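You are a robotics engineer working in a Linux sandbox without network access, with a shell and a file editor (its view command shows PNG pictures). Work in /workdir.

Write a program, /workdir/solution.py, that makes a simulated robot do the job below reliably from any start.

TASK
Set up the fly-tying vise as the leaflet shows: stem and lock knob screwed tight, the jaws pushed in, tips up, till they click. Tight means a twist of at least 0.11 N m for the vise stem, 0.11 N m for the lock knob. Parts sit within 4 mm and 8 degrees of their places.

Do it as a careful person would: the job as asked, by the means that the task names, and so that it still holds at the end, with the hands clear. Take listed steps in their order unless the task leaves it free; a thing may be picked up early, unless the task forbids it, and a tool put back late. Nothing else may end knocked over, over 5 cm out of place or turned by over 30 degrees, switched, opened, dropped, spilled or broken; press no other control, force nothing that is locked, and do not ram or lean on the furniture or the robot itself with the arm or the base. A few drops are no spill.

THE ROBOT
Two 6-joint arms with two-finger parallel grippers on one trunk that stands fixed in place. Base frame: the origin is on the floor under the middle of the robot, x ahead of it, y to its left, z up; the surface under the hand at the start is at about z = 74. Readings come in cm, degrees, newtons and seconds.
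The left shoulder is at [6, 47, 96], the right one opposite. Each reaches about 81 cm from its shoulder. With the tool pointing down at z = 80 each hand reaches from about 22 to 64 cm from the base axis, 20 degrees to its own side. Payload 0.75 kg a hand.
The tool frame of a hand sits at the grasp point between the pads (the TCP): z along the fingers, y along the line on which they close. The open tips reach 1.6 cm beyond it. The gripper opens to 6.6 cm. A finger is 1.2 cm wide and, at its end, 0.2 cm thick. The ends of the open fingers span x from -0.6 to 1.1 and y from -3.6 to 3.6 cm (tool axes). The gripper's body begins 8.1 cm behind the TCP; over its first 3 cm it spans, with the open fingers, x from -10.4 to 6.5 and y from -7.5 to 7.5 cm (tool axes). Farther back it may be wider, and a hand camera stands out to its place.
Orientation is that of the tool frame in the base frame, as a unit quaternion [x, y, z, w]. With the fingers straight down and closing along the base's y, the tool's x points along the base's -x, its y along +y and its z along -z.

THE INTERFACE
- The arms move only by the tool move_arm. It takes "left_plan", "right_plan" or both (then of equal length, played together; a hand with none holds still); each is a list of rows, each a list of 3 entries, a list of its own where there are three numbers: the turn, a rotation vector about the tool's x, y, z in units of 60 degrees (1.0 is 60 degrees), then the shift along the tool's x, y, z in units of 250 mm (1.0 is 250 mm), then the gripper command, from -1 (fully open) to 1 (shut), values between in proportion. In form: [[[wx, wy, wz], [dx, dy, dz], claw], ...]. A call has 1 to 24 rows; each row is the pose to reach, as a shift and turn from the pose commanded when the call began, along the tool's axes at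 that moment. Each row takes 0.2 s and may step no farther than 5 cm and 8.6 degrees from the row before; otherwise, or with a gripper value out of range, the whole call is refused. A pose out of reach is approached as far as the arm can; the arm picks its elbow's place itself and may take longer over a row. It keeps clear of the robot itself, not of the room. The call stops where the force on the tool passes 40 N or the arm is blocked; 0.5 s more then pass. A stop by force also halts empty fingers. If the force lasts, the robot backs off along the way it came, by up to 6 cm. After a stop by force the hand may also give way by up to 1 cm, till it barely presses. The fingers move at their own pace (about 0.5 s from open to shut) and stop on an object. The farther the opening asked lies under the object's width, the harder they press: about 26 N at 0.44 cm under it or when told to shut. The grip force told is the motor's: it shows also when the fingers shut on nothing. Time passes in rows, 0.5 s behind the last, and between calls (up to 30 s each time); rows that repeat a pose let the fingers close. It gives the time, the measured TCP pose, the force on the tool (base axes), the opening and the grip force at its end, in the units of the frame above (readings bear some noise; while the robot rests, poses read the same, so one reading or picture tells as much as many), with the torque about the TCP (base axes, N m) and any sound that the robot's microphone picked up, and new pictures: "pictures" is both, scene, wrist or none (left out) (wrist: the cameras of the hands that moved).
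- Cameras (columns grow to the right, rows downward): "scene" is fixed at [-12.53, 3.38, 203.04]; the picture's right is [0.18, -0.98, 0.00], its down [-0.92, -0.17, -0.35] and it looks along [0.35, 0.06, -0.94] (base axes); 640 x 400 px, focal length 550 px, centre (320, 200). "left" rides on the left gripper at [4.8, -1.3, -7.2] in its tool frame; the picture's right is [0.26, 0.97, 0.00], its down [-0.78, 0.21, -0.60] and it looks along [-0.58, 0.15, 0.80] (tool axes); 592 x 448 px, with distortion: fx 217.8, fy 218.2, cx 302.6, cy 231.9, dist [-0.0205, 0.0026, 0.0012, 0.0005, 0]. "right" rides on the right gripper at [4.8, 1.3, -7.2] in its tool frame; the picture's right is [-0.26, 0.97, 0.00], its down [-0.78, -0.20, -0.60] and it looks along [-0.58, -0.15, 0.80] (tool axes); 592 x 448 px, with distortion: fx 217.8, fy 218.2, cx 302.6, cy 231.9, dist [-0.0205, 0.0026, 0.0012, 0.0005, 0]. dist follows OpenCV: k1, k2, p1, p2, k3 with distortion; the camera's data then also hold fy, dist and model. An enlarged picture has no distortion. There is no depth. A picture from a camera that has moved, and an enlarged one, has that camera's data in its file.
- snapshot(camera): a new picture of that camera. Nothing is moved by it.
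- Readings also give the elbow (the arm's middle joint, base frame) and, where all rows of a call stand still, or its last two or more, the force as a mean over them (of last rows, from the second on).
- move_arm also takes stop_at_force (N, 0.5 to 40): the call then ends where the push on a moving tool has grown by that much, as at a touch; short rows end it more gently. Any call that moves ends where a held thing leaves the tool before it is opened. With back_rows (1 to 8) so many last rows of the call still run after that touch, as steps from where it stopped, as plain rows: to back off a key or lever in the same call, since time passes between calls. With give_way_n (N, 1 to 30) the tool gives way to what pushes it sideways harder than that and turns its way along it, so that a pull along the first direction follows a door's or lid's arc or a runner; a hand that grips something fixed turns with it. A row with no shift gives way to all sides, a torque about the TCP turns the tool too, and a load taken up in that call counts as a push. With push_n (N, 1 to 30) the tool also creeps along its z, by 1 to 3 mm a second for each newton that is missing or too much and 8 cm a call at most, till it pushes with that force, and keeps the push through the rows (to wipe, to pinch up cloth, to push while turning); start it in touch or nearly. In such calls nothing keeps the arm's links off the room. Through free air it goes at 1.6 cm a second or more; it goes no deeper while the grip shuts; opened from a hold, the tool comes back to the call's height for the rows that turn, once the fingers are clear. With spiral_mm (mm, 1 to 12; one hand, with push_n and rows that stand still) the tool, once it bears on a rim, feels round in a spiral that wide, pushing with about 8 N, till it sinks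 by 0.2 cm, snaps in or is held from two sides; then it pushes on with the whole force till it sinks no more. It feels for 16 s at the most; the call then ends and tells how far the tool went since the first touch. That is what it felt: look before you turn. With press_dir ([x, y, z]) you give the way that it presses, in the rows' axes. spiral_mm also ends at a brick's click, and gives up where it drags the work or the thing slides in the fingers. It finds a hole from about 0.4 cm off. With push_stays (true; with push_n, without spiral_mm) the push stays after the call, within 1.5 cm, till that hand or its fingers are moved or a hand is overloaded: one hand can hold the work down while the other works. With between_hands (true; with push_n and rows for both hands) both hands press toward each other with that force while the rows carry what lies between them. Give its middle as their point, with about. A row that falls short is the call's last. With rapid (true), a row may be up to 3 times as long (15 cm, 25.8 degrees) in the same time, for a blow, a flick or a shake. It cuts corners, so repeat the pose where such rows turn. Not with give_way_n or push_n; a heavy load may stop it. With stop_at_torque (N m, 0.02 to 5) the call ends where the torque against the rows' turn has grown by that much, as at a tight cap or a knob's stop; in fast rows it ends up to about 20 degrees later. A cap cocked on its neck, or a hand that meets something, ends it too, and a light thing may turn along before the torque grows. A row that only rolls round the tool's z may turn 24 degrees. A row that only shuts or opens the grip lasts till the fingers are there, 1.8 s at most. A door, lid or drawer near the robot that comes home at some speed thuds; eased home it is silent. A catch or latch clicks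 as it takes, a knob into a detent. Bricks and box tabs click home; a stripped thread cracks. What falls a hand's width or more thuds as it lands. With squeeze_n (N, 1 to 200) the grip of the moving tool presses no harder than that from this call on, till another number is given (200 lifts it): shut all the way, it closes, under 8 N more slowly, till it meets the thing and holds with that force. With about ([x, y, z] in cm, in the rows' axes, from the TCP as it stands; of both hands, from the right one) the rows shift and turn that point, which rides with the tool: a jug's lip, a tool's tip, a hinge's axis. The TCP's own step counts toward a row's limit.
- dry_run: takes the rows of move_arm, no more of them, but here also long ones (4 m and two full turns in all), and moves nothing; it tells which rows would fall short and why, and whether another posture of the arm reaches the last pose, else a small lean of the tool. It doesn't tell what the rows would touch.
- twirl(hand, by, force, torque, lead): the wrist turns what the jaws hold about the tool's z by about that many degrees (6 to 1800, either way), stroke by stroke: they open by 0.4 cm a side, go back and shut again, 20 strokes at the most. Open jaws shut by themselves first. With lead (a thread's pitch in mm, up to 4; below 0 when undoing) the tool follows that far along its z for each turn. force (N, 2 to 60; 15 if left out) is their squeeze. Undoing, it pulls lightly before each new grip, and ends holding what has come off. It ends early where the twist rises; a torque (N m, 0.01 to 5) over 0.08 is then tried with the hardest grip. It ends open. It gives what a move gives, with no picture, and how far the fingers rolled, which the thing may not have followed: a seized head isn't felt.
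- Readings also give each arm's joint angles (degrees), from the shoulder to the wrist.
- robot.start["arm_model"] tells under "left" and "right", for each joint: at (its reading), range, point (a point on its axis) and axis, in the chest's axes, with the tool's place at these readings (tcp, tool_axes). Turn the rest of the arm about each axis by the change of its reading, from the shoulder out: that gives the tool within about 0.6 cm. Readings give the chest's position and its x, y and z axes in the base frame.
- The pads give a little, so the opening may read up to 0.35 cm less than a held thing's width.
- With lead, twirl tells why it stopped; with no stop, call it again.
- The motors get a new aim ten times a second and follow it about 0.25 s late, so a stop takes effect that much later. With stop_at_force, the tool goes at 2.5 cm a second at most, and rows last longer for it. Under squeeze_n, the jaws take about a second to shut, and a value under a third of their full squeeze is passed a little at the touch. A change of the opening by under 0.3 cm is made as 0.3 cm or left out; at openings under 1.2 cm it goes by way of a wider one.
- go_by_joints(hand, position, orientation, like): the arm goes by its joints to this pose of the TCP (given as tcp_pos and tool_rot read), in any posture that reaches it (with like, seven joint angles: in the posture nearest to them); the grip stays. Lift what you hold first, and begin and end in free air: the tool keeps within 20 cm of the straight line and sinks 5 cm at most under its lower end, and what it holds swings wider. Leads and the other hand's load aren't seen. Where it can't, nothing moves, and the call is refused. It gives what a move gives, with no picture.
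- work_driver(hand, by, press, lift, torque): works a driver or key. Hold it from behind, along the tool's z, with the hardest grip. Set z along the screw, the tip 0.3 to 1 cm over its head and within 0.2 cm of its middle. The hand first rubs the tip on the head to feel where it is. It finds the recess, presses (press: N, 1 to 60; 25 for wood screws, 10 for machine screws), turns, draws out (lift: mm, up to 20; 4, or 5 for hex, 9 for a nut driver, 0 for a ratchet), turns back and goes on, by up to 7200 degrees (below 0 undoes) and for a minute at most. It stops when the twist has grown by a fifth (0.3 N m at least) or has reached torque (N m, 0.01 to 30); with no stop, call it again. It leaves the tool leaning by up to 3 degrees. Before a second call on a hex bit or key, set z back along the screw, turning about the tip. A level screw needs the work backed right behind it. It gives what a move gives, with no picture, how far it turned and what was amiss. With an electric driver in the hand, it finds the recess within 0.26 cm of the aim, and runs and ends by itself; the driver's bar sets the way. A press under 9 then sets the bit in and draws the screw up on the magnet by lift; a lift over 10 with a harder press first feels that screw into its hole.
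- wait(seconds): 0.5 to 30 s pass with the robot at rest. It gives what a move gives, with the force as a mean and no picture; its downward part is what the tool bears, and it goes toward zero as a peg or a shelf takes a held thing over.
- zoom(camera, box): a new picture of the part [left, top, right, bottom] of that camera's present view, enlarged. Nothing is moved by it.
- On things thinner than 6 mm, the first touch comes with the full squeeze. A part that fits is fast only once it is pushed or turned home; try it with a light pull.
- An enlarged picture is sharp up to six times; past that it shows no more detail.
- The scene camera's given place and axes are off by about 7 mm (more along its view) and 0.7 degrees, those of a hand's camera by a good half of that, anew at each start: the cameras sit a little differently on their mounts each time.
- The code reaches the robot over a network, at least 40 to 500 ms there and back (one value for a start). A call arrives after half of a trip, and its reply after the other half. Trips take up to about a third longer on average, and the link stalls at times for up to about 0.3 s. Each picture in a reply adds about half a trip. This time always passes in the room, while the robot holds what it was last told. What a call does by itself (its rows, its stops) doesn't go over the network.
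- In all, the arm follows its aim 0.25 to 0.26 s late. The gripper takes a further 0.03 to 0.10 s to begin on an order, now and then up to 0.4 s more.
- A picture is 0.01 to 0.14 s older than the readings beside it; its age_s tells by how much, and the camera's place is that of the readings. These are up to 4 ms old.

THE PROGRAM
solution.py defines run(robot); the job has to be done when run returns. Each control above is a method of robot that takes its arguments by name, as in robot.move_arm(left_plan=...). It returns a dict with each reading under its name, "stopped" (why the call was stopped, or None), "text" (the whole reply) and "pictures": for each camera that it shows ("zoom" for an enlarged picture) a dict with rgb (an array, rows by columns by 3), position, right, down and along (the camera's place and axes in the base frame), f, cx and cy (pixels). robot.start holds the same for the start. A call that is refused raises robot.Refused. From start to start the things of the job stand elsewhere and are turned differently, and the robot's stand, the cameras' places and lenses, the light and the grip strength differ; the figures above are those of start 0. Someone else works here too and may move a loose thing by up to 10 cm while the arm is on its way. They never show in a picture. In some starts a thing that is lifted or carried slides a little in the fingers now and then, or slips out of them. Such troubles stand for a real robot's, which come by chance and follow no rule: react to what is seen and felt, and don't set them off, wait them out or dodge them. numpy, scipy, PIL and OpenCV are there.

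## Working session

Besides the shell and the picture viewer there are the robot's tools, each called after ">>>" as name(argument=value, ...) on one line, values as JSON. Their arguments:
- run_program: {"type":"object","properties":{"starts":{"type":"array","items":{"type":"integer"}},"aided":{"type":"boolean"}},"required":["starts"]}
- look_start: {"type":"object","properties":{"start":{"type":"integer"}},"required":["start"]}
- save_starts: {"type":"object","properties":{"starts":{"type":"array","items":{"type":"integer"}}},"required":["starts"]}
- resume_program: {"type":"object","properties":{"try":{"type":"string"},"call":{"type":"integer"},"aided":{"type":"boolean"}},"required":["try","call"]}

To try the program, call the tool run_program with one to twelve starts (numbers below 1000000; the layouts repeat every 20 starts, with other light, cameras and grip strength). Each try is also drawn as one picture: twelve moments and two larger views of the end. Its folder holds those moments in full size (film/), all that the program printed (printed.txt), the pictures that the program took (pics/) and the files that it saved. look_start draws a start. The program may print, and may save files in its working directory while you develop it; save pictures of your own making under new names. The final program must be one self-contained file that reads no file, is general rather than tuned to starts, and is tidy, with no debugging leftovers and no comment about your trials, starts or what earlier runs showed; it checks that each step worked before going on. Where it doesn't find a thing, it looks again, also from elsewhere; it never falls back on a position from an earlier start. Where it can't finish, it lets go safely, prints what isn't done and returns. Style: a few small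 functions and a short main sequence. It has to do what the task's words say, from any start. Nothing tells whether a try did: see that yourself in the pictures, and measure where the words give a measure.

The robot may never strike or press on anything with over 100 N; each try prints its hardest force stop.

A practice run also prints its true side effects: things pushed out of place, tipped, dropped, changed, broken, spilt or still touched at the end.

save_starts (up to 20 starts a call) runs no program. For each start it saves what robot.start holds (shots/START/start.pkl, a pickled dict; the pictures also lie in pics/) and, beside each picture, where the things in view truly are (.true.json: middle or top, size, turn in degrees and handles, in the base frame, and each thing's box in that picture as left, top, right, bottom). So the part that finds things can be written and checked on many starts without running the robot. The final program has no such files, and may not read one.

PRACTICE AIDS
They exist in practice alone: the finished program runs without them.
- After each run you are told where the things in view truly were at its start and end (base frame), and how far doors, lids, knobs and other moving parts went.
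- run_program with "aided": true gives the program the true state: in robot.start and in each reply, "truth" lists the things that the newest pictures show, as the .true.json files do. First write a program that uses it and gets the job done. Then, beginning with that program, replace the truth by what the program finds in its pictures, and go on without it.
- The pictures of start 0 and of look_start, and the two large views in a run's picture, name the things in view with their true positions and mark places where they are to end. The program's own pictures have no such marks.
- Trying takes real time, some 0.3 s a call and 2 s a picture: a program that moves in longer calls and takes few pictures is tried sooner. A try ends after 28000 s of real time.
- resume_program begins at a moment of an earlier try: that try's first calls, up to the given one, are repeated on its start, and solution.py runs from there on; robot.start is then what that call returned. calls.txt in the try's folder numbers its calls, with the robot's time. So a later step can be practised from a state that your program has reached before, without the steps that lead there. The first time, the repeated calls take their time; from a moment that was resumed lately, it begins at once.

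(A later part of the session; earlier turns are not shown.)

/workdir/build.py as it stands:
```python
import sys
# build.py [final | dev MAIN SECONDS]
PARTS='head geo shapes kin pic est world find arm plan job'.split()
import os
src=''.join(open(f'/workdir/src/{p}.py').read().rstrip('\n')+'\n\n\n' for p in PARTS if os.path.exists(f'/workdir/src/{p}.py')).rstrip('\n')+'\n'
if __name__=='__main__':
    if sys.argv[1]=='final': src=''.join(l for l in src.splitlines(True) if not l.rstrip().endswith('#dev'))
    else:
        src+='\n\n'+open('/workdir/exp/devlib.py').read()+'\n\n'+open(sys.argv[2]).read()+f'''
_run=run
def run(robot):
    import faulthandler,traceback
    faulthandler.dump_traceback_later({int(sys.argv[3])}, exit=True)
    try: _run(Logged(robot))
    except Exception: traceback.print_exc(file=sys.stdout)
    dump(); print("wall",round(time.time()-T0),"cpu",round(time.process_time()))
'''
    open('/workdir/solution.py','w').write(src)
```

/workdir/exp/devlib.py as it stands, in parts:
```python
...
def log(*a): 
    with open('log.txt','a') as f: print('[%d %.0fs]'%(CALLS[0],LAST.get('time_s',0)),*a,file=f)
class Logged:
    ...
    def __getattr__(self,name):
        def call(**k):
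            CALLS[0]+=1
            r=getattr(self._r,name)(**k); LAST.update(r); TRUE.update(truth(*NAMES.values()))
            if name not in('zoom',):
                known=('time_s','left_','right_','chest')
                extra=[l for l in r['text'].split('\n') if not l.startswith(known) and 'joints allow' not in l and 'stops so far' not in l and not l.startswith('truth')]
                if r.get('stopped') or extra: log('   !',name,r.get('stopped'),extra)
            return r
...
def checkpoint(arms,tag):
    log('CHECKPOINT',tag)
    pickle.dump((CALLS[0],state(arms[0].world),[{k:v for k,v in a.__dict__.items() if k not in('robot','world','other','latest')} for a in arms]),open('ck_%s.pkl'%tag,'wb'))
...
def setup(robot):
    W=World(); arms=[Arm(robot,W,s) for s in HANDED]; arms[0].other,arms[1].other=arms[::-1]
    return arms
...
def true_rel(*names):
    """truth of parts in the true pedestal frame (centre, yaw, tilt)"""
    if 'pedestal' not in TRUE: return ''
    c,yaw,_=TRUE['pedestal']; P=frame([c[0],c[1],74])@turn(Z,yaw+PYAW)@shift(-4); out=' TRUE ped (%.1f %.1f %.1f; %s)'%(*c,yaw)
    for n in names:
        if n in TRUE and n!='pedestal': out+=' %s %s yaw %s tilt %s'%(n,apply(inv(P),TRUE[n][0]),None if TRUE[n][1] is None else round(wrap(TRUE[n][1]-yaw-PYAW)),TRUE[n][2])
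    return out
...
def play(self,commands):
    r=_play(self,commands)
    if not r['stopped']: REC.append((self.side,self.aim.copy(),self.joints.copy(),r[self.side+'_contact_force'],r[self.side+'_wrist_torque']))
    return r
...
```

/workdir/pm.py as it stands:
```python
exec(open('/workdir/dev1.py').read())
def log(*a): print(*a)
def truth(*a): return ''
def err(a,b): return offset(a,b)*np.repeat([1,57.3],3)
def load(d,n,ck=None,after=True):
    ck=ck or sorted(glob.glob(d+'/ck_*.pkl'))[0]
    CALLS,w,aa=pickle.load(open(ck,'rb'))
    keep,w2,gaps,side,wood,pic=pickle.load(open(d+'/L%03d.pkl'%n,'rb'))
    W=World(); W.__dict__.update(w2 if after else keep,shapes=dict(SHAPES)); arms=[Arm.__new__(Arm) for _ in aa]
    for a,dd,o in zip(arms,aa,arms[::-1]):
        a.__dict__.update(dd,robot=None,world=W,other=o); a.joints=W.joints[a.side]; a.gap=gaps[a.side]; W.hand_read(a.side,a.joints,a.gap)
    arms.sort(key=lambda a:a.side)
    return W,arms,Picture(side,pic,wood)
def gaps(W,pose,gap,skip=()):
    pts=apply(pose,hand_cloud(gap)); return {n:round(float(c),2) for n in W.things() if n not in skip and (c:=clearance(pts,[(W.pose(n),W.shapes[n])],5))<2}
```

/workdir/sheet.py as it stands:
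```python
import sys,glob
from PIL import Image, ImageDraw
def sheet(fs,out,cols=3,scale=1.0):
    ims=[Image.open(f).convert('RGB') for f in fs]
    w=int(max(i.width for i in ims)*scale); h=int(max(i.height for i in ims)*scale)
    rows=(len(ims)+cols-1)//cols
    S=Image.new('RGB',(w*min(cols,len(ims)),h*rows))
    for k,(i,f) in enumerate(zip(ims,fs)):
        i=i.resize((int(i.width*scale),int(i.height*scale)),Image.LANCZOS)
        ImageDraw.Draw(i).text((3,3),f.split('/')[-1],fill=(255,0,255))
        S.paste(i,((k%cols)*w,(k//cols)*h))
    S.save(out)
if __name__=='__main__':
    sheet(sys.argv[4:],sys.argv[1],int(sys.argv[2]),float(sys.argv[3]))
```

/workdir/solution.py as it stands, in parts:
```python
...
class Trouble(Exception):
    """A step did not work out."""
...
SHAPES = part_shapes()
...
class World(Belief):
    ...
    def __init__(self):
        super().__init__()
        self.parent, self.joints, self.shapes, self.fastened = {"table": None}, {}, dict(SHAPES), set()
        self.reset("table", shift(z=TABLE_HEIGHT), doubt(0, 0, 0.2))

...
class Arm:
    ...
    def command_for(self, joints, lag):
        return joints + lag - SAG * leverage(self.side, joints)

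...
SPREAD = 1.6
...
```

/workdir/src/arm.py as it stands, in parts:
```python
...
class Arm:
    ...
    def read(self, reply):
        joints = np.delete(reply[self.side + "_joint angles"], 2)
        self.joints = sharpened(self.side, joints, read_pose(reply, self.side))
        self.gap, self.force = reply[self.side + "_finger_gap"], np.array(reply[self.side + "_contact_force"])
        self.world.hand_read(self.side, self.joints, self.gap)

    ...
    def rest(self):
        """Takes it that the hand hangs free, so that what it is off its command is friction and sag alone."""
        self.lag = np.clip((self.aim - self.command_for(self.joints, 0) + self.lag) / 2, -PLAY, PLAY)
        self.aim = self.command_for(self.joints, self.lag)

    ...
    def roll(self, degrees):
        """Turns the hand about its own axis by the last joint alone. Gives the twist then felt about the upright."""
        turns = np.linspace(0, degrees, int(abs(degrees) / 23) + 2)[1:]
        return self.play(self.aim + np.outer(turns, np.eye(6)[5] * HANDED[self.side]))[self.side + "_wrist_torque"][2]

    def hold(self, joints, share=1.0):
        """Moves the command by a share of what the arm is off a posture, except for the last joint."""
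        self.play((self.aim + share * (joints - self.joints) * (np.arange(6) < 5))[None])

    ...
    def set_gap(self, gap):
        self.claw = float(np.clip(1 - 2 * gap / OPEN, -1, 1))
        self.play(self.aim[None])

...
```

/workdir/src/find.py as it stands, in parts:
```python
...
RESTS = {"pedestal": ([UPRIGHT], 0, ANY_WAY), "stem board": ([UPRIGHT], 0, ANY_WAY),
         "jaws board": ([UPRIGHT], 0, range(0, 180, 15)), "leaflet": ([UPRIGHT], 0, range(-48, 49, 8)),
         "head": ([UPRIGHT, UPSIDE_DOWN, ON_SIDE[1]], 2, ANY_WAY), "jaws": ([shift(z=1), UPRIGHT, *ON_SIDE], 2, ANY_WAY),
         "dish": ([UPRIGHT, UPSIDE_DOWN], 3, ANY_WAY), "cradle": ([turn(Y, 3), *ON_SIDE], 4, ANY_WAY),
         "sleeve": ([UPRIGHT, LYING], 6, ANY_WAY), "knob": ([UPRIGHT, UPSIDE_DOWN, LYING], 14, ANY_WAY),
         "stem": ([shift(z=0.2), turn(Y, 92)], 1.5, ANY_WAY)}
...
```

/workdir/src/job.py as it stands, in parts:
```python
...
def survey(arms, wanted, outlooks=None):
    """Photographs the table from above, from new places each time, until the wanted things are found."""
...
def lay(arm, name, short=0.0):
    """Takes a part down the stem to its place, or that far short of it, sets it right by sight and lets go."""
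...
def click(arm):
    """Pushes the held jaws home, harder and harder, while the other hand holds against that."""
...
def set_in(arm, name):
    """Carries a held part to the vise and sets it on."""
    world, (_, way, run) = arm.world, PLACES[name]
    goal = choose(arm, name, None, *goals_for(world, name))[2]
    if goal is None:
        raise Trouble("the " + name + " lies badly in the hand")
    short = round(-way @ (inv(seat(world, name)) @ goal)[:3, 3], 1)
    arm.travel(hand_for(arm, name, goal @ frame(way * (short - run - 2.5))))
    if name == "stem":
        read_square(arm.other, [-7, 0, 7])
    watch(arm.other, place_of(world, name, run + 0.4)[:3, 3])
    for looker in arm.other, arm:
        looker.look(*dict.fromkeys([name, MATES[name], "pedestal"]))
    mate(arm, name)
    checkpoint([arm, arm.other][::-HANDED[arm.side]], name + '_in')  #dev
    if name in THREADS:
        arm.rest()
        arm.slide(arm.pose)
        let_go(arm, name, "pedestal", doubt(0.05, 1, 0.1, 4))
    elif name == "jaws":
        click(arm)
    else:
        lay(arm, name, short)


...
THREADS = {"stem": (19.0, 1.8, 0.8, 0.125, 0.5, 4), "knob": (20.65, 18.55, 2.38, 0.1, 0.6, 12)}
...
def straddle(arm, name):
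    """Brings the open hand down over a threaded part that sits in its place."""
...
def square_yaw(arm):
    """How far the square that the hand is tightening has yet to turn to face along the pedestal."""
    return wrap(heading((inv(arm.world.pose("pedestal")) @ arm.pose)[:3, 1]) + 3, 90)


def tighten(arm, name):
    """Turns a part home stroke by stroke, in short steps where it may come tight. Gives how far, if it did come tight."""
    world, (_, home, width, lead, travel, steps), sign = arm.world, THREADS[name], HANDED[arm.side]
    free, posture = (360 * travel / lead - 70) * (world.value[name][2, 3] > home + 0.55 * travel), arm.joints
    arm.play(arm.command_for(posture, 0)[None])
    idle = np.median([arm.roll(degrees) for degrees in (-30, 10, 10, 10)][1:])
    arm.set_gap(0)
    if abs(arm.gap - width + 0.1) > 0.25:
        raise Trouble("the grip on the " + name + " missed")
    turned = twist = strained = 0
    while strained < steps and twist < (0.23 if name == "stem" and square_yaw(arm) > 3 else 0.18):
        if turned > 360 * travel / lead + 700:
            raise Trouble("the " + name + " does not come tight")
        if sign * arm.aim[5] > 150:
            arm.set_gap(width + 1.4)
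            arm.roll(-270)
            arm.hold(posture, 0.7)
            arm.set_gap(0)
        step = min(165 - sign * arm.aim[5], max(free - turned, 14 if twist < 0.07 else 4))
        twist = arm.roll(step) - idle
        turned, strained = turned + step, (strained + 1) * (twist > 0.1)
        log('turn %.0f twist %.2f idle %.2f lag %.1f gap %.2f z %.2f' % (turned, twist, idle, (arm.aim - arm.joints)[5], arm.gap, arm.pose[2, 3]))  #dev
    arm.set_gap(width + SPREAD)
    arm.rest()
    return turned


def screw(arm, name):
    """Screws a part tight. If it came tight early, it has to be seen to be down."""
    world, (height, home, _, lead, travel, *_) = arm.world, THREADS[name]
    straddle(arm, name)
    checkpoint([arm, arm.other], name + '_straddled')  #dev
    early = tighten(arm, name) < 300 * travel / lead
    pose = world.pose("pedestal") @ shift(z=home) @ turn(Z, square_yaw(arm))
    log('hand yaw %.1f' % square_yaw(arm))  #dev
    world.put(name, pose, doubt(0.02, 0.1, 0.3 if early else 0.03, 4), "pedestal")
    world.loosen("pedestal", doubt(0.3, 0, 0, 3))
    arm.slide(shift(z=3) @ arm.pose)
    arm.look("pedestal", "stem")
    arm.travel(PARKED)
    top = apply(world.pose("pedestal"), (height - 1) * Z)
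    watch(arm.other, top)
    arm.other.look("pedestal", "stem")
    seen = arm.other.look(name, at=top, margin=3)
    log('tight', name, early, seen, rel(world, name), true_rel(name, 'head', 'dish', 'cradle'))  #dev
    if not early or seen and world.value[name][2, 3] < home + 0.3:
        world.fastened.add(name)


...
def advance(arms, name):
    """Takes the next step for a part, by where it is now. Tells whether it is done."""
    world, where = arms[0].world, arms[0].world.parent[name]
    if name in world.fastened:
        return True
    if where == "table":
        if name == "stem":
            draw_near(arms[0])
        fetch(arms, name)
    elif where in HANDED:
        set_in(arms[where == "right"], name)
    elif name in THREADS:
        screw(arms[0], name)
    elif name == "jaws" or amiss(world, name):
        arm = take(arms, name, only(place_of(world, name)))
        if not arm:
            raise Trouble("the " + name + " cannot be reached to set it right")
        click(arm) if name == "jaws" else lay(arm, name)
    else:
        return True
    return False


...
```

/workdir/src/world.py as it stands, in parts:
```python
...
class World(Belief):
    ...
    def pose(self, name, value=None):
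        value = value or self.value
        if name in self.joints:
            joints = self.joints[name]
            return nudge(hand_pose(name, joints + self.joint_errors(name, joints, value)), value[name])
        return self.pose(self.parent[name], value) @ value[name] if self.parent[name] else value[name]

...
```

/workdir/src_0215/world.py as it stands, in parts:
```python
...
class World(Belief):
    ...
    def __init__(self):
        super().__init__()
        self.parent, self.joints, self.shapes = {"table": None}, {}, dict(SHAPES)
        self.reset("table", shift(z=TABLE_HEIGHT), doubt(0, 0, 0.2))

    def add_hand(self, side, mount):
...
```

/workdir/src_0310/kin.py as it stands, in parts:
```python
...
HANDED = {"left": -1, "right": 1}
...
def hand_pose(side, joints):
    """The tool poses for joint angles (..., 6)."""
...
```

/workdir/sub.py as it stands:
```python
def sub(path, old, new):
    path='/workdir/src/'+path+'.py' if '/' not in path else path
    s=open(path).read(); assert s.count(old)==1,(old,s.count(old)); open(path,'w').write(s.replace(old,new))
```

```bash
cd /workdir; for s in 20 19; do echo == $s; sed -n '/straddle/,$p' runs/035_start$s/log.txt | grep -v '] look\|CHECKP' | awk '!/turn [0-9]/ || /turn 1[45][0-9][0-9] /' | sed -e 's/TRUE ped ([^;]*; /ped(/' | cut -c1-170 | head -90; done
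```

```text
== 20
[64 125s] straddle [0.08 0.03 0.01 0.11 0.05 0.24] [ 0.01 -0.   -0.05 -0.04 -0.19 -0.64]  ped(7.0) stem [-0.02  0.09 11.1 ] yaw 85 tilt 0
[65 125s]    ! snapshot None ['taken']
[65 125s] IN hand yaw -4.4 z 92.97 gap 2.43 [ 1.3 -0.1  1.2]  ped(7.0) stem [-0.02  0.09 11.1 ] yaw 85 tilt 0
[67 127s]    ! snapshot None ['taken']
[67 127s] gripped hand yaw -4.4 z 92.90 gap 0.74 [ 1.1 -0.1  6.4]  ped(7.0) stem [-0.02  0.09 11.1 ] yaw 85 tilt 0
[68 129s] back twist -0.16
[69 130s] back twist -0.26
[70 131s] back twist -0.25
[71 132s] back twist -0.24
[72 132s]    ! snapshot None ['taken']
[72 132s] turned back hand yaw 10.9 z 92.86 gap 0.86 [0.8 0.5 3.2]  ped(7.0) stem [-0.02  0.09 11.1 ] yaw 88 tilt 0
[75 135s]    ! snapshot None ['taken']
[75 135s] forth hand yaw -4.2 z 92.76 gap 2.43 [ 0.2 -1.1  1.1]  ped(7.0) stem [-0.02  0.09 11.1 ] yaw 85 tilt 0
[110 197s] turn 1412 twist -0.01 idle 0.04 lag -0.7 gap 0.74 z 92.71
[111 198s] turn 1426 twist 0.09 idle 0.04 lag -0.9 gap 0.74 z 92.70
[112 200s] turn 1430 twist 0.14 idle 0.04 lag -0.7 gap 0.74 z 92.70
[113 201s] turn 1434 twist 0.12 idle 0.04 lag -0.8 gap 0.74 z 92.70
[114 202s] turn 1438 twist 0.19 idle 0.04 lag -0.8 gap 0.74 z 92.70
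[116 203s]    ! snapshot None ['taken']
[116 203s] TIGHT hand yaw -2.0 z 92.72 gap 2.43 [-1.4  1.2 -0.7]  ped(6.0) stem [-0.02  0.02 10.6 ] yaw 92 tilt 0
[147 262s] unturn 1400 twist 0.00 gap 0.74
[148 264s] unturn 1408 twist -0.03 gap 0.74
[149 265s] unturn 1416 twist -0.04 gap 0.74
[150 266s] unturn 1424 twist -0.03 gap 0.74
[151 267s] unturn 1432 twist -0.05 gap 0.74
[152 269s] unturn 1440 twist -0.01 gap 0.74
[153 270s] unturn 1448 twist -0.01 gap 0.74
[154 271s] unturn 1456 twist 0.01 gap 0.74
[155 272s] unturn 1464 twist -0.02 gap 0.74
[156 273s] unturn 1472 twist 0.01 gap 0.74
[157 274s] unturn 1480 twist 0.01 gap 0.74
[158 275s] unturn 1488 twist -0.02 gap 0.74
[159 276s] unturn 1496 twist -0.02 gap 0.74
[160 278s] unturn 1504 twist -0.01 gap 0.74
[161 279s] unturn 1512 twist 0.01 gap 0.74
[166 287s] unturn 1520 twist 0.02 gap 0.74
[167 288s] unturn 1528 twist -0.01 gap 0.74
[168 289s] unturn 1536 twist 0.00 gap 0.74
[169 289s]    ! snapshot None ['taken']
[169 289s] STOP hand yaw 3.3 z 92.72 gap 0.74 [ 0.7 -0.6  1.9]  ped(7.0) stem [-0.03 -0.01 11.1 ] yaw -178 tilt 0
[171 291s]    ! snapshot None ['taken']
[171 291s] pulled 6 hand yaw 3.3 z 92.76 gap 0.74 [-2.1  1.3 -2.9]  ped(7.0) stem [-0.12  0.1  11.2 ] yaw -177 tilt 0
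[173 293s]    ! snapshot None ['taken']
[173 293s] pulled 6+2mm hand yaw 3.3 z 93.93 gap 0.74 [ 1.  -0.9 -3.2]  ped(7.0) stem [-0.38  0.44 12.3 ] yaw -177 tilt 1
[174 295s] twist -0.02
[175 295s]    ! snapshot None ['taken']
[175 295s] turned in the air hand yaw 12.3 z 93.99 gap 0.74 [ 2.2 -1.2 -2.3]  ped(7.0) stem [-0.47  0.55 12.4 ] yaw -168 tilt 1
[177 297s]    ! snapshot None ['taken']
[177 297s] down hand yaw 12.2 z 93.17 gap 0.74 [-2.   0.7  5.9]  ped(7.0) stem [-0.66  0.57 11.6 ] yaw -168 tilt 1
[180 300s]    ! snapshot None ['taken']
[180 300s] REIN hand yaw 12.2 z 92.50 gap 2.43 [ 0.5 -1.5  0.8]  ped(7.0) stem [ 8.94 -8.16  2.  ] yaw 74 tilt 96
== 19
[54 112s] straddle [-0.1  -0.01 -0.07 -0.04  0.11  0.17] [ 0.   -0.01 -0.04 -0.16  0.24 -0.23]  ped(-90.0) stem [-0.  -0.1 11.1] yaw -94 tilt 0
[55 112s]    ! snapshot None ['taken']
[55 112s] IN hand yaw -4.1 z 92.94 gap 2.41 [ 0.  -0.4  1. ]  ped(-90.0) stem [-0.  -0.1 11.1] yaw -94 tilt 0
[57 114s]    ! snapshot None ['taken']
[57 114s] gripped hand yaw -4.1 z 92.82 gap 0.7 [-1.5  2.4  2.6]  ped(-90.0) stem [-0.  -0.1 11.1] yaw -94 tilt 0
[58 116s] back twist -0.12
[59 117s] back twist -0.28
[60 118s] back twist -0.23
[61 119s] back twist -0.25
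[62 119s]    ! snapshot None ['taken']
[62 119s] turned back hand yaw 11.5 z 92.80 gap 0.81 [-1.2  0.8  8.2]  ped(-90.0) stem [-0.  -0.1 11.1] yaw -91 tilt 0
[65 123s]    ! snapshot None ['taken']
[65 123s] forth hand yaw -3.6 z 92.67 gap 2.41 [ 0.4 -0.6  1. ]  ped(-90.0) stem [-0.  -0.1 11.1] yaw -94 tilt 0
[100 188s] turn 1412 twist 0.04 idle 0.03 lag -0.8 gap 0.70 z 92.57
[101 189s] turn 1426 twist 0.10 idle 0.03 lag -0.8 gap 0.70 z 92.57
[102 190s] turn 1430 twist 0.14 idle 0.03 lag -0.8 gap 0.70 z 92.57
[103 192s] turn 1434 twist 0.21 idle 0.03 lag -0.8 gap 0.70 z 92.57
[104 193s] turn 1438 twist 0.20 idle 0.03 lag -0.9 gap 0.70 z 92.57
[106 194s]    ! snapshot None ['taken']
[106 194s] TIGHT hand yaw -1.4 z 92.57 gap 2.41 [ 1.1 -0.8 -0.9]  ped(-90.0) stem [-0.   0.1 10.6] yaw -88 tilt 0
[137 255s] unturn 1400 twist -0.06 gap 0.70
[138 256s] unturn 1408 twist -0.09 gap 0.70
[139 256s]    ! snapshot None ['taken']
[139 256s] STOP hand yaw -34.2 z 92.64 gap 0.7 [-1.1  0.8  0.5]  ped(-90.0) stem [-0.   0.1 11.1] yaw -124 tilt 0
[141 259s]    ! snapshot None ['taken']
[141 259s] pulled 6 hand yaw -34.4 z 92.69 gap 0.7 [  0.   -0.4 -11.4]  ped(-90.0) stem [-0.   0.1 11.1] yaw -124 tilt 0
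[143 261s]    ! snapshot None ['taken']
[143 261s] pulled 6+2mm hand yaw -34.3 z 92.83 gap 0.7 [  0.2   0.4 -14.7]  ped(-90.0) stem [ 0.1  0.1 11.2] yaw -124 tilt 1
[144 263s] twist -0.05
[145 263s]    ! snapshot None ['taken']
[145 263s] turned in the air hand yaw -24.7 z 92.85 gap 0.7 [ -1.2   1.1 -14.2]  ped(-90.0) stem [ 0.1  0.1 11.2] yaw -114 tilt 1
[147 265s]    ! snapshot None ['taken']
[147 265s] down hand yaw -25.0 z 92.70 gap 0.7 [ 1.3 -1.1  2.5]  ped(-90.0) stem [ 0.   0.1 11.1] yaw -115 tilt 0
[150 268s]    ! snapshot None ['taken']
[150 268s] REIN hand yaw -25.0 z 92.51 gap 2.41 [-1.8  0.1 -1.3]  ped(-90.0) stem [ 0.   0.1 11.1] yaw -115 tilt 0
[185 333s] turn 1412 twist -0.01 idle 0.03 lag -0.6 gap 0.00 z 92.54
[186 334s] turn 1426 twist 0.02 idle 0.03 lag -0.6 gap 0.00 z 92.54
[187 336s] turn 1440 twist 0.00 idle 0.03 lag -0.6 gap 0.00 z 92.52
[188 337s] turn 1454 twist -0.02 idle 0.03 lag -0.6 gap 0.00 z 92.51
[189 338s] turn 1468 twist -0.02 idle 0.03 lag -0.5 gap 0.00 z 92.49
[190 339s] turn 1482 twist -0.01 idle 0.03 lag -0.4 gap 0.00 z 92.48
[191 340s] turn 1496 twist -0.03 idle 0.03 lag -0.4 gap 0.00 z 92.48
[192 341s] turn 1510 twist -0.03 idle 0.03 lag -0.5 gap 0.00 z 92.47
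[193 342s] turn 1524 twist -0.03 idle 0.03 lag -0.6 gap 0.00 z 92.46
[198 350s] turn 1538 twist -0.02 idle 0.03 lag -0.3 gap 0.00 z 92.38
[199 352s] turn 1552 twist -0.03 idle 0.03 lag -0.3 gap 0.00 z 92.38
[200 353s] turn 1566 twist -0.01 idle 0.03 lag -0.6 gap 0.00 z 92.39
[201 354s] turn 1580 twist 0.00 idle 0.03 lag -0.6 gap 0.00 z 92.46
[202 355s] turn 1594 twist -0.03 idle 0.03 lag -0.4 gap 0.00 z 92.46
```

```bash
cd /workdir; sed -n '/REIN/,$p' runs/035_start19/log.txt | grep -v '] look\|CHECKP' | head -12 | cut -c1-150; cat > exp/reseat.py <<'E'
def see(arm,tag):
    arm.robot.snapshot(camera='left')
    log(tag,'hand yaw %.1f'%(square_yaw(arm)-3),'z %.2f'%arm.pose[2,3],'gap',arm.gap,arm.force,true_rel('stem'))
def unscrew(arm,free,posture):
    sign=HANDED[arm.side]
    turned=0
    for _ in range(40):
        if turned==0 or sign*arm.aim[5]<-100:
            arm.set_gap(2.2); arm.roll(90*((170-sign*arm.aim[5])//90)); arm.hold(posture,0.7); arm.set_gap(0)
        step=min(165+sign*arm.aim[5],free-turned)
        twist=arm.roll(-step); turned+=step
        log('unturn %.0f twist %.2f gap %.2f'%(turned,twist,arm.gap))
        if turned>=free-0.01: break
    return turned
def run(robot):
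    arms=setup(robot); W=arms[0].world; L=arms[0]
    survey(arms,list(RESTS))
    for _ in range(4):
        if W.parent['stem']!='pedestal': advance(arms,'stem')
    straddle(L,'stem'); see(L,'IN'); home=L.joints
    for k in range(2):
        checkpoint(arms,'t%d'%k)
        tighten(L,'stem'); see(L,'TIGHT')
        unscrew(L,1440+60,home); see(L,'STOP')
        L.set_gap(2.4); L.rest(); L.hold(home,0.7); see(L,'open')
        if k==1:
            L.set_gap(0)
            log('back twist %.2f %.2f'%(L.roll(-4),L.roll(-4))); see(L,'back'); L.roll(8); L.set_gap(2.4); L.rest(); L.hold(home,0.7); see(L,'forth')
    tighten(L,'stem'); see(L,'TIGHT')
E
python3 build.py dev exp/reseat.py 900
```

```text
[150 268s] REIN hand yaw -25.0 z 92.51 gap 2.41 [-1.8  0.1 -1.3]  TRUE ped (41.1 16.5 75.4; -90.0) stem [ 0.   0.1 11.1] yaw -115 tilt 0
[157 279s] turn 182 twist 0.01 idle 0.03 lag -0.8 gap 0.70 z 92.61
[162 289s] turn 452 twist 0.01 idle 0.03 lag -0.8 gap 0.70 z 92.57
[167 300s] turn 722 twist 0.00 idle 0.03 lag -0.4 gap 0.70 z 92.52
[172 310s] turn 992 twist 0.00 idle 0.03 lag -0.6 gap 0.00 z 93.00
[177 321s] turn 1262 twist 0.02 idle 0.03 lag -0.6 gap 0.00 z 92.65
[182 330s] turn 1370 twist -0.01 idle 0.03 lag -0.6 gap 0.00 z 92.60
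[183 331s] turn 1384 twist -0.03 idle 0.03 lag -0.5 gap 0.00 z 92.59
[184 332s] turn 1398 twist -0.03 idle 0.03 lag -0.6 gap 0.00 z 92.55
[185 333s] turn 1412 twist -0.01 idle 0.03 lag -0.6 gap 0.00 z 92.54
[186 334s] turn 1426 twist 0.02 idle 0.03 lag -0.6 gap 0.00 z 92.54
[187 336s] turn 1440 twist 0.00 idle 0.03 lag -0.6 gap 0.00 z 92.52
```

>>> run_program(starts=[0,39], aided=true)

```text
start 0: the program ran to its end; ended at 187 s after 115 calls; force stops 0; side effects: none; picture: runs/036_start0/film.png
truly, at the start (base frame, cm): vise pedestal middle [41.8, 15.5, 75.4], turned 6.0 degrees; clippings dish middle [31.7, 41.0, 75.8], turned -59.0 degrees; spacer sleeve middle [45.4, 0.1, 74.9], turned 92.0 degrees; bobbin cradle middle [43.2, 32.5, 76.5], turned -161.0 degrees; rotary head middle [30.9, -1.3, 75.9], turned 76.0 degrees; vise stem middle [38.0, -9.5, 83.8], turned -90.0 degrees; lock knob middle [37.4, -19.4, 74.7], turned 163.0 degrees; vise jaws middle [38.3, 42.2, 77.2], turned 98.0 degrees; leaflet middle [62.1, 16.3, 87.3], turned -88.0 degrees; vise stem board middle [34.0, -4.5, 75.0], turned -90.0 degrees; vise jaws board middle [32.8, 39.6, 74.9], turned -59.0 degrees
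truly, at the end (base frame, cm): vise pedestal middle [42.9, 16.9, 75.4], turned 1.0 degrees; clippings dish middle [31.7, 41.0, 75.8], turned -59.0 degrees; spacer sleeve middle [45.4, 0.1, 74.9], turned 92.0 degrees; bobbin cradle middle [43.2, 32.5, 76.5], turned -161.0 degrees; rotary head middle [30.8, -1.3, 75.9], turned 87.0 degrees; vise stem middle [46.9, 16.9, 84.8], turned 27.0 degrees; lock knob middle [37.4, -19.4, 74.7], turned 163.0 degrees; vise jaws middle [38.3, 42.2, 77.2], turned 98.0 degrees; leaflet middle [62.1, 16.3, 87.3], turned -88.0 degrees; vise stem board middle [33.9, -4.4, 75.0], turned -90.0 degrees; vise jaws board middle [32.8, 39.6, 74.9], turned -59.0 degrees
Traceback (most recent call last):
  File "solution.py", line 1910, in run
    try: _run(Logged(robot))
         ~~~~^^^^^^^^^^^^^^^
  File "solution.py", line 1899, in run
    unscrew(L,1440+60,home); see(L,'STOP')
    ~~~~~~~^^^^^^^^^^^^^^^^
  File "solution.py", line 1886, in unscrew
    twist=arm.roll(-step); turned+=step
  File "solution.py", line 975, in roll
    return self.play(self.aim + np.outer(turns, np.eye(6)[5] * HANDED[self.side]))[self.side + "_wrist_torque"][2]
           ~~~~~~~~~^^^^^^^^^^^^^^^^^^^^^^^^^^^^^^^^^^^^^^^^^^^^^^^^^^^^^^^^^^^^^^
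  File "solution.py", line 1869, in play
    r=_play(self,commands)
  File "solution.py", line 902, in play
    raise Trouble(f"the {self.side} arm was stopped: {reply['stopped']}")
<run_path>.Trouble: the left arm was stopped: stopped in row 4 (left hand): the held thing left the tool; the commanded pose is now the measured one
wall 141 cpu 29

start 39: the program ran to its end; ended at 435 s after 257 calls; force stops 0; side effects: vise stem is still touched; picture: runs/036_start39/film.png
truly, at the start (base frame, cm): vise pedestal middle [41.1, 16.8, 75.4], turned -89.0 degrees; clippings dish middle [40.3, 41.9, 75.8], turned -105.0 degrees; spacer sleeve middle [29.8, 1.6, 77.2], turned 3.0 degrees; bobbin cradle middle [34.1, 41.8, 77.2], turned -105.0 degrees; rotary head middle [41.2, -1.5, 75.9], turned 59.0 degrees; vise stem middle [45.1, -11.6, 83.8], turned -110.0 degrees; lock knob middle [33.5, -11.4, 75.5], turned -157.0 degrees; vise jaws middle [45.7, 38.0, 77.2], turned 66.0 degrees; vise stem board middle [43.0, -5.5, 75.0], turned -110.0 degrees
truly, at the end (base frame, cm): vise pedestal middle [40.5, 16.0, 75.4], turned -92.0 degrees; clippings dish middle [40.3, 41.9, 75.8], turned -105.0 degrees; spacer sleeve middle [29.8, 1.6, 77.2], turned 3.0 degrees; bobbin cradle middle [34.1, 41.8, 77.2], turned -105.0 degrees; rotary head middle [41.1, -1.5, 75.9], turned 67.0 degrees; vise stem middle [40.4, 12.0, 84.6], turned 96.0 degrees; lock knob middle [33.5, -11.4, 75.5], turned -157.0 degrees; vise jaws middle [45.7, 38.0, 77.2], turned 66.0 degrees; vise stem board middle [43.0, -5.5, 75.0], turned -110.0 degrees; leaflet middle [65.9, 25.0, 87.3], turned -88.0 degrees; vise jaws board middle [40.0, 40.1, 74.9], turned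 -105.0 degrees
wall 295 cpu 33
```

```bash
cd /workdir; for s in 0 39; do echo == $s; sed -n '/straddle/,$p' runs/036_start$s/log.txt | grep -v '] look\|CHECKP\|snapshot' | awk '!/turn [0-9]/ || /turn 1[45][0-9][0-9] /' | sed -e 's/TRUE ped ([^;]*; /ped(/' | cut -c1-170 | head -70; done
```

```text
== 0
[58 100s] straddle [ 0.07 -0.02  0.03 -0.01 -0.09  0.25] [ 0.05  0.   -0.06 -0.08 -0.07  0.78]  ped(6.0) stem [-0.03 -0.08 11.1 ] yaw 87 tilt 0
[59 100s] IN hand yaw -3.0 z 92.96 gap 2.39 [-0.2 -0.5  0.6]  ped(6.0) stem [-0.03 -0.08 11.1 ] yaw 87 tilt 0
[94 156s] turn 1412 twist 0.04 idle 0.01 lag -0.6 gap 0.73 z 92.86
[95 157s] turn 1426 twist 0.15 idle 0.01 lag -0.8 gap 0.73 z 92.85
[96 158s] turn 1430 twist 0.16 idle 0.01 lag -0.8 gap 0.73 z 92.85
[97 159s] turn 1434 twist 0.16 idle 0.01 lag -1.0 gap 0.73 z 92.85
[98 160s] turn 1438 twist 0.21 idle 0.01 lag -0.8 gap 0.73 z 92.85
[100 161s] TIGHT hand yaw -0.8 z 92.86 gap 2.44 [ 0.   0.2 -0.3]  ped(6.0) stem [-0.02  0.02 10.6 ] yaw 93 tilt 0
[115 186s]    ! move_arm stopped in row 4 (left hand): the held thing left the tool; the commanded pose is now the measured one ['stopped in row 4 (left hand): the held t
== 39
[55 107s] straddle [ 0.05 -0.09 -0.   -0.05 -0.13  0.16] [ 0.01 -0.02 -0.07 -0.17  0.18 -0.22]  ped(-90.0) stem [-0.   0.  11.1] yaw -94 tilt 0
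[56 107s] IN hand yaw -4.1 z 93.01 gap 2.39 [ 1.6 -1.4 -0.2]  ped(-90.0) stem [-0.   0.  11.1] yaw -94 tilt 0
[91 167s] turn 1412 twist -0.03 idle 0.05 lag -0.9 gap 0.72 z 92.91
[92 168s] turn 1426 twist 0.11 idle 0.05 lag -0.9 gap 0.72 z 92.90
[93 169s] turn 1430 twist 0.14 idle 0.05 lag -0.6 gap 0.72 z 92.90
[94 170s] turn 1434 twist 0.16 idle 0.05 lag -0.9 gap 0.72 z 92.90
[95 172s] turn 1438 twist 0.17 idle 0.05 lag -0.5 gap 0.72 z 92.90
[97 173s] TIGHT hand yaw -1.8 z 92.91 gap 2.41 [-0.6  1.  -1.4]  ped(-90.0) stem [-0.   0.  10.6] yaw -89 tilt 0
[127 230s] unturn 1500 twist -0.03 gap 0.72
[128 230s] STOP hand yaw -32.4 z 93.04 gap 0.72 [ 0.3 -0.2  3.2]  ped(-89.0) stem [-0.1  -0.03 11.1 ] yaw -33 tilt 1
[131 233s] open hand yaw -31.9 z 93.03 gap 2.41 [ 0.7 -1.2  0.7]  ped(-89.0) stem [-0.1   0.07 11.1 ] yaw -35 tilt 0
[166 294s] turn 1412 twist 0.03 idle 0.03 lag -0.9 gap 0.72 z 92.87
[167 295s] turn 1426 twist 0.00 idle 0.03 lag -1.0 gap 0.72 z 92.87
[168 296s] turn 1440 twist 0.10 idle 0.03 lag -0.8 gap 0.72 z 92.86
[169 297s] turn 1444 twist 0.10 idle 0.03 lag -1.0 gap 0.72 z 92.86
[170 298s] turn 1448 twist 0.15 idle 0.03 lag -1.0 gap 0.72 z 92.86
[171 299s] turn 1452 twist 0.20 idle 0.03 lag -1.1 gap 0.72 z 92.86
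[173 300s] TIGHT hand yaw -43.6 z 92.92 gap 2.41 [-2.7  1.7 -1.2]  ped(-88.0) stem [-0.    0.04 10.6 ] yaw -43 tilt 0
[203 358s] unturn 1500 twist -0.05 gap 0.72
[204 358s] STOP hand yaw 15.4 z 93.06 gap 0.72 [ 0.2 -0.9  4.8]  ped(-88.0) stem [-0.11 -0.16 11.1 ] yaw 13 tilt 1
[207 361s] open hand yaw 16.1 z 93.04 gap 2.41 [ 1.2 -1.3  0.3]  ped(-88.0) stem [-0.1   0.04 11.1 ] yaw 12 tilt 0
[210 364s] back twist 0.01 -0.04
[211 364s] back hand yaw 23.7 z 93.07 gap 0.72 [-0.4  0.5  4.7]  ped(-88.0) stem [-0.1   0.04 11.1 ] yaw 21 tilt 0
[215 368s] forth hand yaw 16.5 z 93.02 gap 2.41 [-1.5  0.7 -0.4]  ped(-88.0) stem [-0.   -0.06 11.1 ] yaw 14 tilt 0
[250 428s] turn 1412 twist 0.07 idle 0.05 lag -0.6 gap 0.72 z 93.10
[251 429s] turn 1426 twist 0.03 idle 0.05 lag -0.9 gap 0.72 z 93.12
[252 430s] turn 1440 twist 0.11 idle 0.05 lag -0.8 gap 0.72 z 93.11
[253 431s] turn 1444 twist 0.14 idle 0.05 lag -0.7 gap 0.72 z 93.09
[254 432s] turn 1448 twist 0.20 idle 0.05 lag -1.0 gap 0.72 z 93.07
[255 433s] turn 1452 twist 0.21 idle 0.05 lag -0.9 gap 0.72 z 93.04
[257 434s] TIGHT hand yaw 4.5 z 93.04 gap 2.43 [-0.9 -0.5 -0.6]  ped(-92.0) stem [-0.   -0.04 10.6 ] yaw 8 tilt 0
```

```bash
cd /workdir; cat > t_b.py <<'E'
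exec(open('/workdir/pm.py').read())
for d,a,b in ('runs/036_start0',-52,None),('runs/035_start19',-66,-36):
    rec=[r for r in pickle.load(open(d+'/rec.pkl','rb')) if r[0]=='left'][a:b]; p0=hand_pose('left',rec[0][2]); print(d,p0[:3,3])
    for r in rec:
        h=hand_pose('left',r[2]); c=hand_pose('left',r[1]); print('q5 %4.0f'%r[2][5],'pos',h[:3,3]-p0[:3,3],'cmd',c[:3,3]-p0[:3,3],'F',np.array(r[3]))
E
timeout 100 python3 t_b.py; grep 'unturn' runs/036_start0/log.txt; python3 sheet.py s1.jpg 4 0.5 runs/036_start0/film/0[6-9]* runs/036_start0/film/1* runs/036_start0/pics/*snap* 2>&1 | tail -1; ls runs/036_start0/pics | tail -5
```

```text
runs/036_start0 [45.63 15.8  93.15]
q5   62 pos [0. 0. 0.] cmd [ 0.34 -0.2   1.41] F [-0.4 -0.5 -0.8]
q5   52 pos [ 0.1  -0.05 -0.02] cmd [ 0.34 -0.2   1.41] F [-1.7  0.8 -0.7]
q5   42 pos [ 0.03 -0.04  0.03] cmd [ 0.34 -0.2   1.41] F [-2.6  2.  -0.1]
q5   42 pos [ 0.05 -0.04  0.03] cmd [ 0.34 -0.2   1.41] F [-0.9 -0.5  1.7]
q5 -164 pos [-0.05 -0.01 -0.05] cmd [ 0.34 -0.2   1.41] F [-3.2  0.6  0.1]
q5 -165 pos [-0.03 -0.01 -0.04] cmd [ 0.34 -0.2   1.41] F [-1.4  0.6 -0.8]
q5  104 pos [ 0.17 -0.12  0.15] cmd [ 0.34 -0.2   1.41] F [-0.2  0.   0.5]
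q5  105 pos [ 0.21 -0.1   0.14] cmd [ 0.29 -0.14  1.28] F [ 0.5 -1.4  0.8]
q5  105 pos [ 0.04 -0.01  0.05] cmd [ 0.29 -0.14  1.28] F [ 0.4 -0.3  4. ]
q5 -164 pos [ 0.   -0.01 -0.04] cmd [ 0.29 -0.14  1.28] F [-0.9  1.1 -0.8]
q5 -165 pos [ 0.05  0.02 -0.03] cmd [ 0.29 -0.14  1.28] F [-0.7  0.2 -0.9]
q5  104 pos [ 0.14 -0.06 -0.02] cmd [ 0.29 -0.14  1.28] F [ 0.2  0.  -0.1]
q5  104 pos [ 0.09 -0.04 -0.02] cmd [ 0.27 -0.12  1.28] F [ 1.1  1.4 -0.1]
q5  105 pos [ 0.02 -0.01 -0.04] cmd [ 0.27 -0.12  1.28] F [-0.2 -0.1  0.1]
q5 -164 pos [-0.01  0.03 -0.1 ] cmd [ 0.27 -0.12  1.28] F [-0.3 -0.9  0. ]
q5 -165 pos [ 0.06 -0.01 -0.15] cmd [ 0.27 -0.12  1.28] F [ 0.3 -0.3  0.1]
q5  104 pos [-0.09  0.09 -0.09] cmd [ 0.27 -0.12  1.28] F [-2.6  1.8 -0.8]
q5  105 pos [-0.04  0.07 -0.07] cmd [ 0.41 -0.2   1.33] F [-2.   1.2  0.5]
q5  105 pos [ 0.03  0.01 -0.07] cmd [ 0.41 -0.2   1.33] F [-1.4 -0.5 -0.5]
q5 -164 pos [ 0.   -0.02 -0.14] cmd [ 0.41 -0.2   1.33] F [-1.5  1.  -0.4]
q5 -165 pos [ 0.14 -0.07 -0.14] cmd [ 0.41 -0.2   1.33] F [-0.9 -0.9 -0.8]
q5  104 pos [ 0.14 -0.08 -0.11] cmd [ 0.41 -0.2   1.33] F [-0.7 -0.2 -0.1]
q5  104 pos [ 0.02 -0.02 -0.13] cmd [ 0.39 -0.16  1.38] F [ 0.1  0.7 -0.4]
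q5  105 pos [ 0.04  0.03 -0.12] cmd [ 0.39 -0.16  1.38] F [-1.1  0.9  0.3]
q5 -165 pos [ 0.02 -0.   -0.21] cmd [ 0.39 -0.16  1.38] F [-1.1 -0.7  0.2]
q5 -165 pos [ 0.06 -0.02 -0.2 ] cmd [ 0.39 -0.16  1.38] F [-0.2 -0.8 -0.3]
q5  104 pos [-0.    0.07 -0.1 ] cmd [ 0.39 -0.16  1.38] F [-1.8  1.4  0.2]
q5  105 pos [ 0.04  0.02 -0.09] cmd [ 0.46 -0.23  1.44] F [-0.4  0.1 -0.5]
q5  105 pos [ 0.04  0.02 -0.08] cmd [ 0.46 -0.23  1.44] F [-2.   0.7 -0.2]
q5   23 pos [ 0.05 -0.01 -0.1 ] cmd [ 0.46 -0.23  1.44] F [-1.7  0.7 -0.1]
q5    8 pos [ 0.05 -0.02 -0.11] cmd [ 0.46 -0.23  1.44] F [-0.8  1.  -0.3]
q5   -5 pos [ 0.04 -0.02 -0.11] cmd [ 0.46 -0.23  1.44] F [-2.2  1.  -0.4]
q5  -20 pos [ 0.02 -0.02 -0.11] cmd [ 0.46 -0.23  1.44] F [-3.8  1.2  1. ]
q5  -33 pos [ 0.02 -0.02 -0.12] cmd [ 0.46 -0.23  1.44] F [-1.4  0.8 -0.7]
q5  -37 pos [ 0.03 -0.03 -0.12] cmd [ 0.46 -0.23  1.44] F [-2.   0.7 -0.2]
q5  -41 pos [ 0.03 -0.04 -0.12] cmd [ 0.46 -0.23  1.44] F [-0.2 -1.  -0.2]
q5  -45 pos [ 0.02 -0.04 -0.12] cmd [ 0.46 -0.23  1.44] F [-1.7  1.1  0.6]
q5  -46 pos [ 0.02 -0.03 -0.11] cmd [ 0.46 -0.23  1.44] F [ 0.   0.2 -0.3]
q5  -46 pos [ 0.05 -0.03 -0.09] cmd [ 0.18 -0.25  0.95] F [-0.9  0.  -0.6]
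q5 -135 pos [ 0.15 -0.13 -0.08] cmd [ 0.18 -0.25  0.95] F [-0.3 -0.1 -0.7]
q5 -136 pos [ 0.14 -0.03 -0.05] cmd [ 0.15 -0.18  0.99] F [ 0.  -1.   0.5]
q5 -136 pos [ 0.19  0.05 -0.08] cmd [ 0.15 -0.18  0.99] F [-0.3 -1.1  0. ]
q5  164 pos [0.86 0.41 0.09] cmd [ 0.15 -0.18  0.99] F [ 7.9 -2.6  0.7]
q5  165 pos [0.55 0.1  0.09] cmd [ 0.15 -0.18  0.99] F [ 1.8 -1.1  0.8]
q5 -105 pos [0.4  0.29 0.11] cmd [ 0.15 -0.18  0.99] F [ 1.1 -0.8 -0.7]
q5 -105 pos [ 0.35 -0.02  0.11] cmd [-0.06 -0.4   0.89] F [ 1.9 -1.4 -0.4]
q5 -105 pos [0.19 0.25 0.09] cmd [-0.06 -0.4   0.89] F [-1.2  3.2  1.3]
q5  164 pos [0.61 0.73 0.23] cmd [-0.06 -0.4   0.89] F [0.  4.8 1.9]
q5  165 pos [0.34 0.15 0.21] cmd [-0.06 -0.4   0.89] F [0.1 1.9 0. ]
q5 -104 pos [ 0.22 -0.04  0.2 ] cmd [-0.06 -0.4   0.89] F [-0.3 -0.4 -0.6]
q5 -105 pos [ 0.17 -0.09  0.17] cmd [-0.13 -0.39  0.73] F [-0.1 -0.4 -0.1]
q5 -105 pos [ 0.14 -0.04  0.16] cmd [-0.13 -0.39  0.73] F [ 1.  -0.8  2.9]
runs/035_start19 [42.   14.21 92.5 ]
q5  -45 pos [0. 0. 0.] cmd [-0.04 -0.3   0.57] F [-1.8 -0.2 -0.7]
q5  -59 pos [ 0. -0. -0.] cmd [-0.04 -0.3   0.57] F [ 0.4 -0.6  0.1]
q5  -73 pos [ 0.01 -0.02 -0.02] cmd [-0.04 -0.3   0.57] F [ 0.3 -1.   0.8]
q5  -87 pos [ 0.01 -0.03 -0.03] cmd [-0.04 -0.3   0.57] F [ 0.8 -0.5  1.1]
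q5 -101 pos [ 0.01 -0.05 -0.05] cmd [-0.04 -0.3   0.57] F [-0.4 -1.6  0.7]
q5 -115 pos [-0.   -0.05 -0.06] cmd [-0.04 -0.3   0.57] F [-0.6  0.7 -0.2]
q5 -129 pos [-0.01 -0.04 -0.06] cmd [-0.04 -0.3   0.57] F [-1.1  0.2  0.7]
q5 -143 pos [-0.02 -0.04 -0.07] cmd [-0.04 -0.3   0.57] F [-0.5  0.5 -0.5]
q5 -157 pos [-0.02 -0.04 -0.08] cmd [-0.04 -0.3   0.57] F [1.1 0.3 0.6]
q5 -157 pos [-0.03 -0.05 -0.09] cmd [-0.04 -0.3   0.57] F [ 0.8 -0.1  1. ]
q5  112 pos [-0.08 -0.   -0.13] cmd [-0.04 -0.3   0.57] F [-1.4  1.  -0.7]
q5  113 pos [-1.   -1.22 -0.12] cmd [-0.97 -1.51  0.65] F [-0.2  1.   0.6]
q5  113 pos [-1.   -1.29 -0.12] cmd [-0.97 -1.51  0.65] F [-0.8 -1.   0.1]
q5   99 pos [-1.08 -1.28 -0.15] cmd [-0.97 -1.51  0.65] F [-0.3  0.9  0.1]
q5   85 pos [-1.07 -1.28 -0.15] cmd [-0.97 -1.51  0.65] F [-1.2  0.1 -1.3]
q5   71 pos [-1.02 -1.27 -0.14] cmd [-0.97 -1.51  0.65] F [-0.9  1.6 -0.4]
q5   57 pos [-0.98 -1.31 -0.07] cmd [-0.97 -1.51  0.65] F [-0.4  0.5  0.6]
q5   43 pos [-1.07 -1.33 -0.07] cmd [-0.97 -1.51  0.65] F [0.4 0.4 0. ]
q5   29 pos [-0.96 -1.32 -0.08] cmd [-0.97 -1.51  0.65] F [ 0.1 -1.2 -0.4]
q5   15 pos [-1.12 -1.22 -0.09] cmd [-0.97 -1.51  0.65] F [-1.4  2.   0.4]
q5    1 pos [-1.   -1.33 -0.1 ] cmd [-0.97 -1.51  0.65] F [ 0.6 -0.7 -0.8]
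q5  -13 pos [-0.99 -1.34 -0.13] cmd [-0.97 -1.51  0.65] F [ 1.2 -0.8  0.4]
q5  -27 pos [-1.05 -1.3  -0.13] cmd [-0.97 -1.51  0.65] F [0.6 0.4 0.3]
q5  -41 pos [-1.07 -1.28 -0.12] cmd [-0.97 -1.51  0.65] F [ 0.  -0.5  0.5]
q5  -55 pos [-0.98 -1.28 -0.17] cmd [-0.97 -1.51  0.65] F [ 0.9 -1.9  0.6]
q5  -69 pos [-1.09 -1.19 -0.19] cmd [-0.97 -1.51  0.65] F [-2.1  1.2 -0.3]
q5  -83 pos [-1.02 -1.28 -0.18] cmd [-0.97 -1.51  0.65] F [ 0.8 -1.6  1.5]
q5  -97 pos [-1.02 -1.24 -0.19] cmd [-0.97 -1.51  0.65] F [ 0.9 -1.1  0.5]
q5 -111 pos [-1.1  -1.29 -0.17] cmd [-0.97 -1.51  0.65] F [0.8 0.  0.6]
q5 -125 pos [-1.06 -1.26 -0.2 ] cmd [-0.97 -1.51  0.65] F [ 0.2 -0.4  0.7]
[105 170s] unturn 301 twist -0.08 gap 0.69
[110 179s] unturn 571 twist -0.05 gap 0.73
FileNotFoundError: [Errno 2] No such file or directory: 'runs/036_start0/pics/*snap*'
070_zoom.png
072_left.json
072_left.png
120_left.json
120_left.png
```

```bash
cd /workdir
cat > /tmp/e.py <<'E'
import sys; sys.path.insert(0,'/workdir')
from sub import sub
s=open('/workdir/src/job.py').read()
a=s.index('def tighten(arm, name):'); b=s.index('def screw(arm, name):')
sub('job',s[a:b],'''def tighten(arm, name):
    """Turns a part home stroke by stroke, in short steps where it may come tight."""
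    world, (_, _, width, lead, travel, steps), sign = arm.world, THREADS[name], HANDED[arm.side]
    posture, centre, twist, strained = arm.joints, arm.pose[:2, 3], 0, 0
    arm.play(arm.command_for(posture, 0)[None])
    idle = np.median([arm.roll(degrees) for degrees in (-30, 10, 10, 10)][1:])
    arm.set_gap(0)
    if name == "stem" and not world.turned[name] and arm.roll(-6) > -0.11:
        # The thread has yet to catch, so the square can still be set to end up facing along the pedestal.
        arm.roll(-((13 - square_yaw(arm)) % 90))
    for _ in range(150):
        if sign * arm.aim[5] > 150:
            arm.set_gap(width + 1.4)
            arm.roll(-270)
            arm.hold(posture, 0.7)
            arm.set_gap(0)
        if not -0.35 < arm.gap - width < 0.25 or norm(arm.pose[:2, 3] - centre) > 0.6:
            raise Trouble("the grip on the " + name + " has slipped")
        step = min(165 - sign * arm.aim[5], max(360 * travel / lead - 70 - world.turned[name], 14 if twist < 0.07 else 4))
        twist = arm.roll(step) - idle
        world.turned[name], strained = world.turned[name] + step, (strained + 1) * (twist > 0.1)
        log('turn %.0f twist %.2f idle %.2f lag %.1f gap %.2f z %.2f' % (world.turned[name], twist, idle, (arm.aim - arm.joints)[5], arm.gap, arm.pose[2, 3]), arm.pose[:2, 3] - centre)  #dev
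        if strained >= steps or twist >= (0.23 if name == "stem" and square_yaw(arm) > 4 else 0.18):
            arm.set_gap(width + SPREAD)
            return arm.rest()
    raise Trouble("the " + name + " does not come tight")


''')
sub('job','''    early = tighten(arm, name) < 300 * travel / lead
''','''    tighten(arm, name)
    early = world.turned[name] < 330 * travel / lead
''')
sub('job','''    if name in THREADS:
        arm.rest()
''','''    if name in THREADS:
        world.turned[name] = 0
        arm.rest()
''')
sub('world','''        self.parent, self.joints, self.shapes, self.fastened = {"table": None}, {}, dict(SHAPES), set()
''','''        self.parent, self.joints, self.shapes = {"table": None}, {}, dict(SHAPES)
        self.fastened, self.turned = set(), {"stem": 0, "knob": 0}
''')
sub('job','''        click(arm) if name == "jaws" else lay(arm, name)
''','''        if name == "jaws":
            click(arm)
        else:
            lay(arm, name)
''')
E
python3 /tmp/e.py; python3 - <<'E'
s=open('/workdir/exp/devlib.py').read()
s=s.replace('''                if r.get('stopped') or extra: log(''','''                if r.get('stopped'): log('   stop at',{h:r[h+'_joint angles'] for h in HANDED},{h:r[h+'_contact_force'] for h in HANDED})
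                if r.get('stopped') or extra: log(''')
open('/workdir/exp/devlib.py','w').write(s)
E
python3 build.py dev exp/none.py 2400; python3 -c "import ast;ast.parse(open('solution.py').read())"
```

```text
(no output)
```

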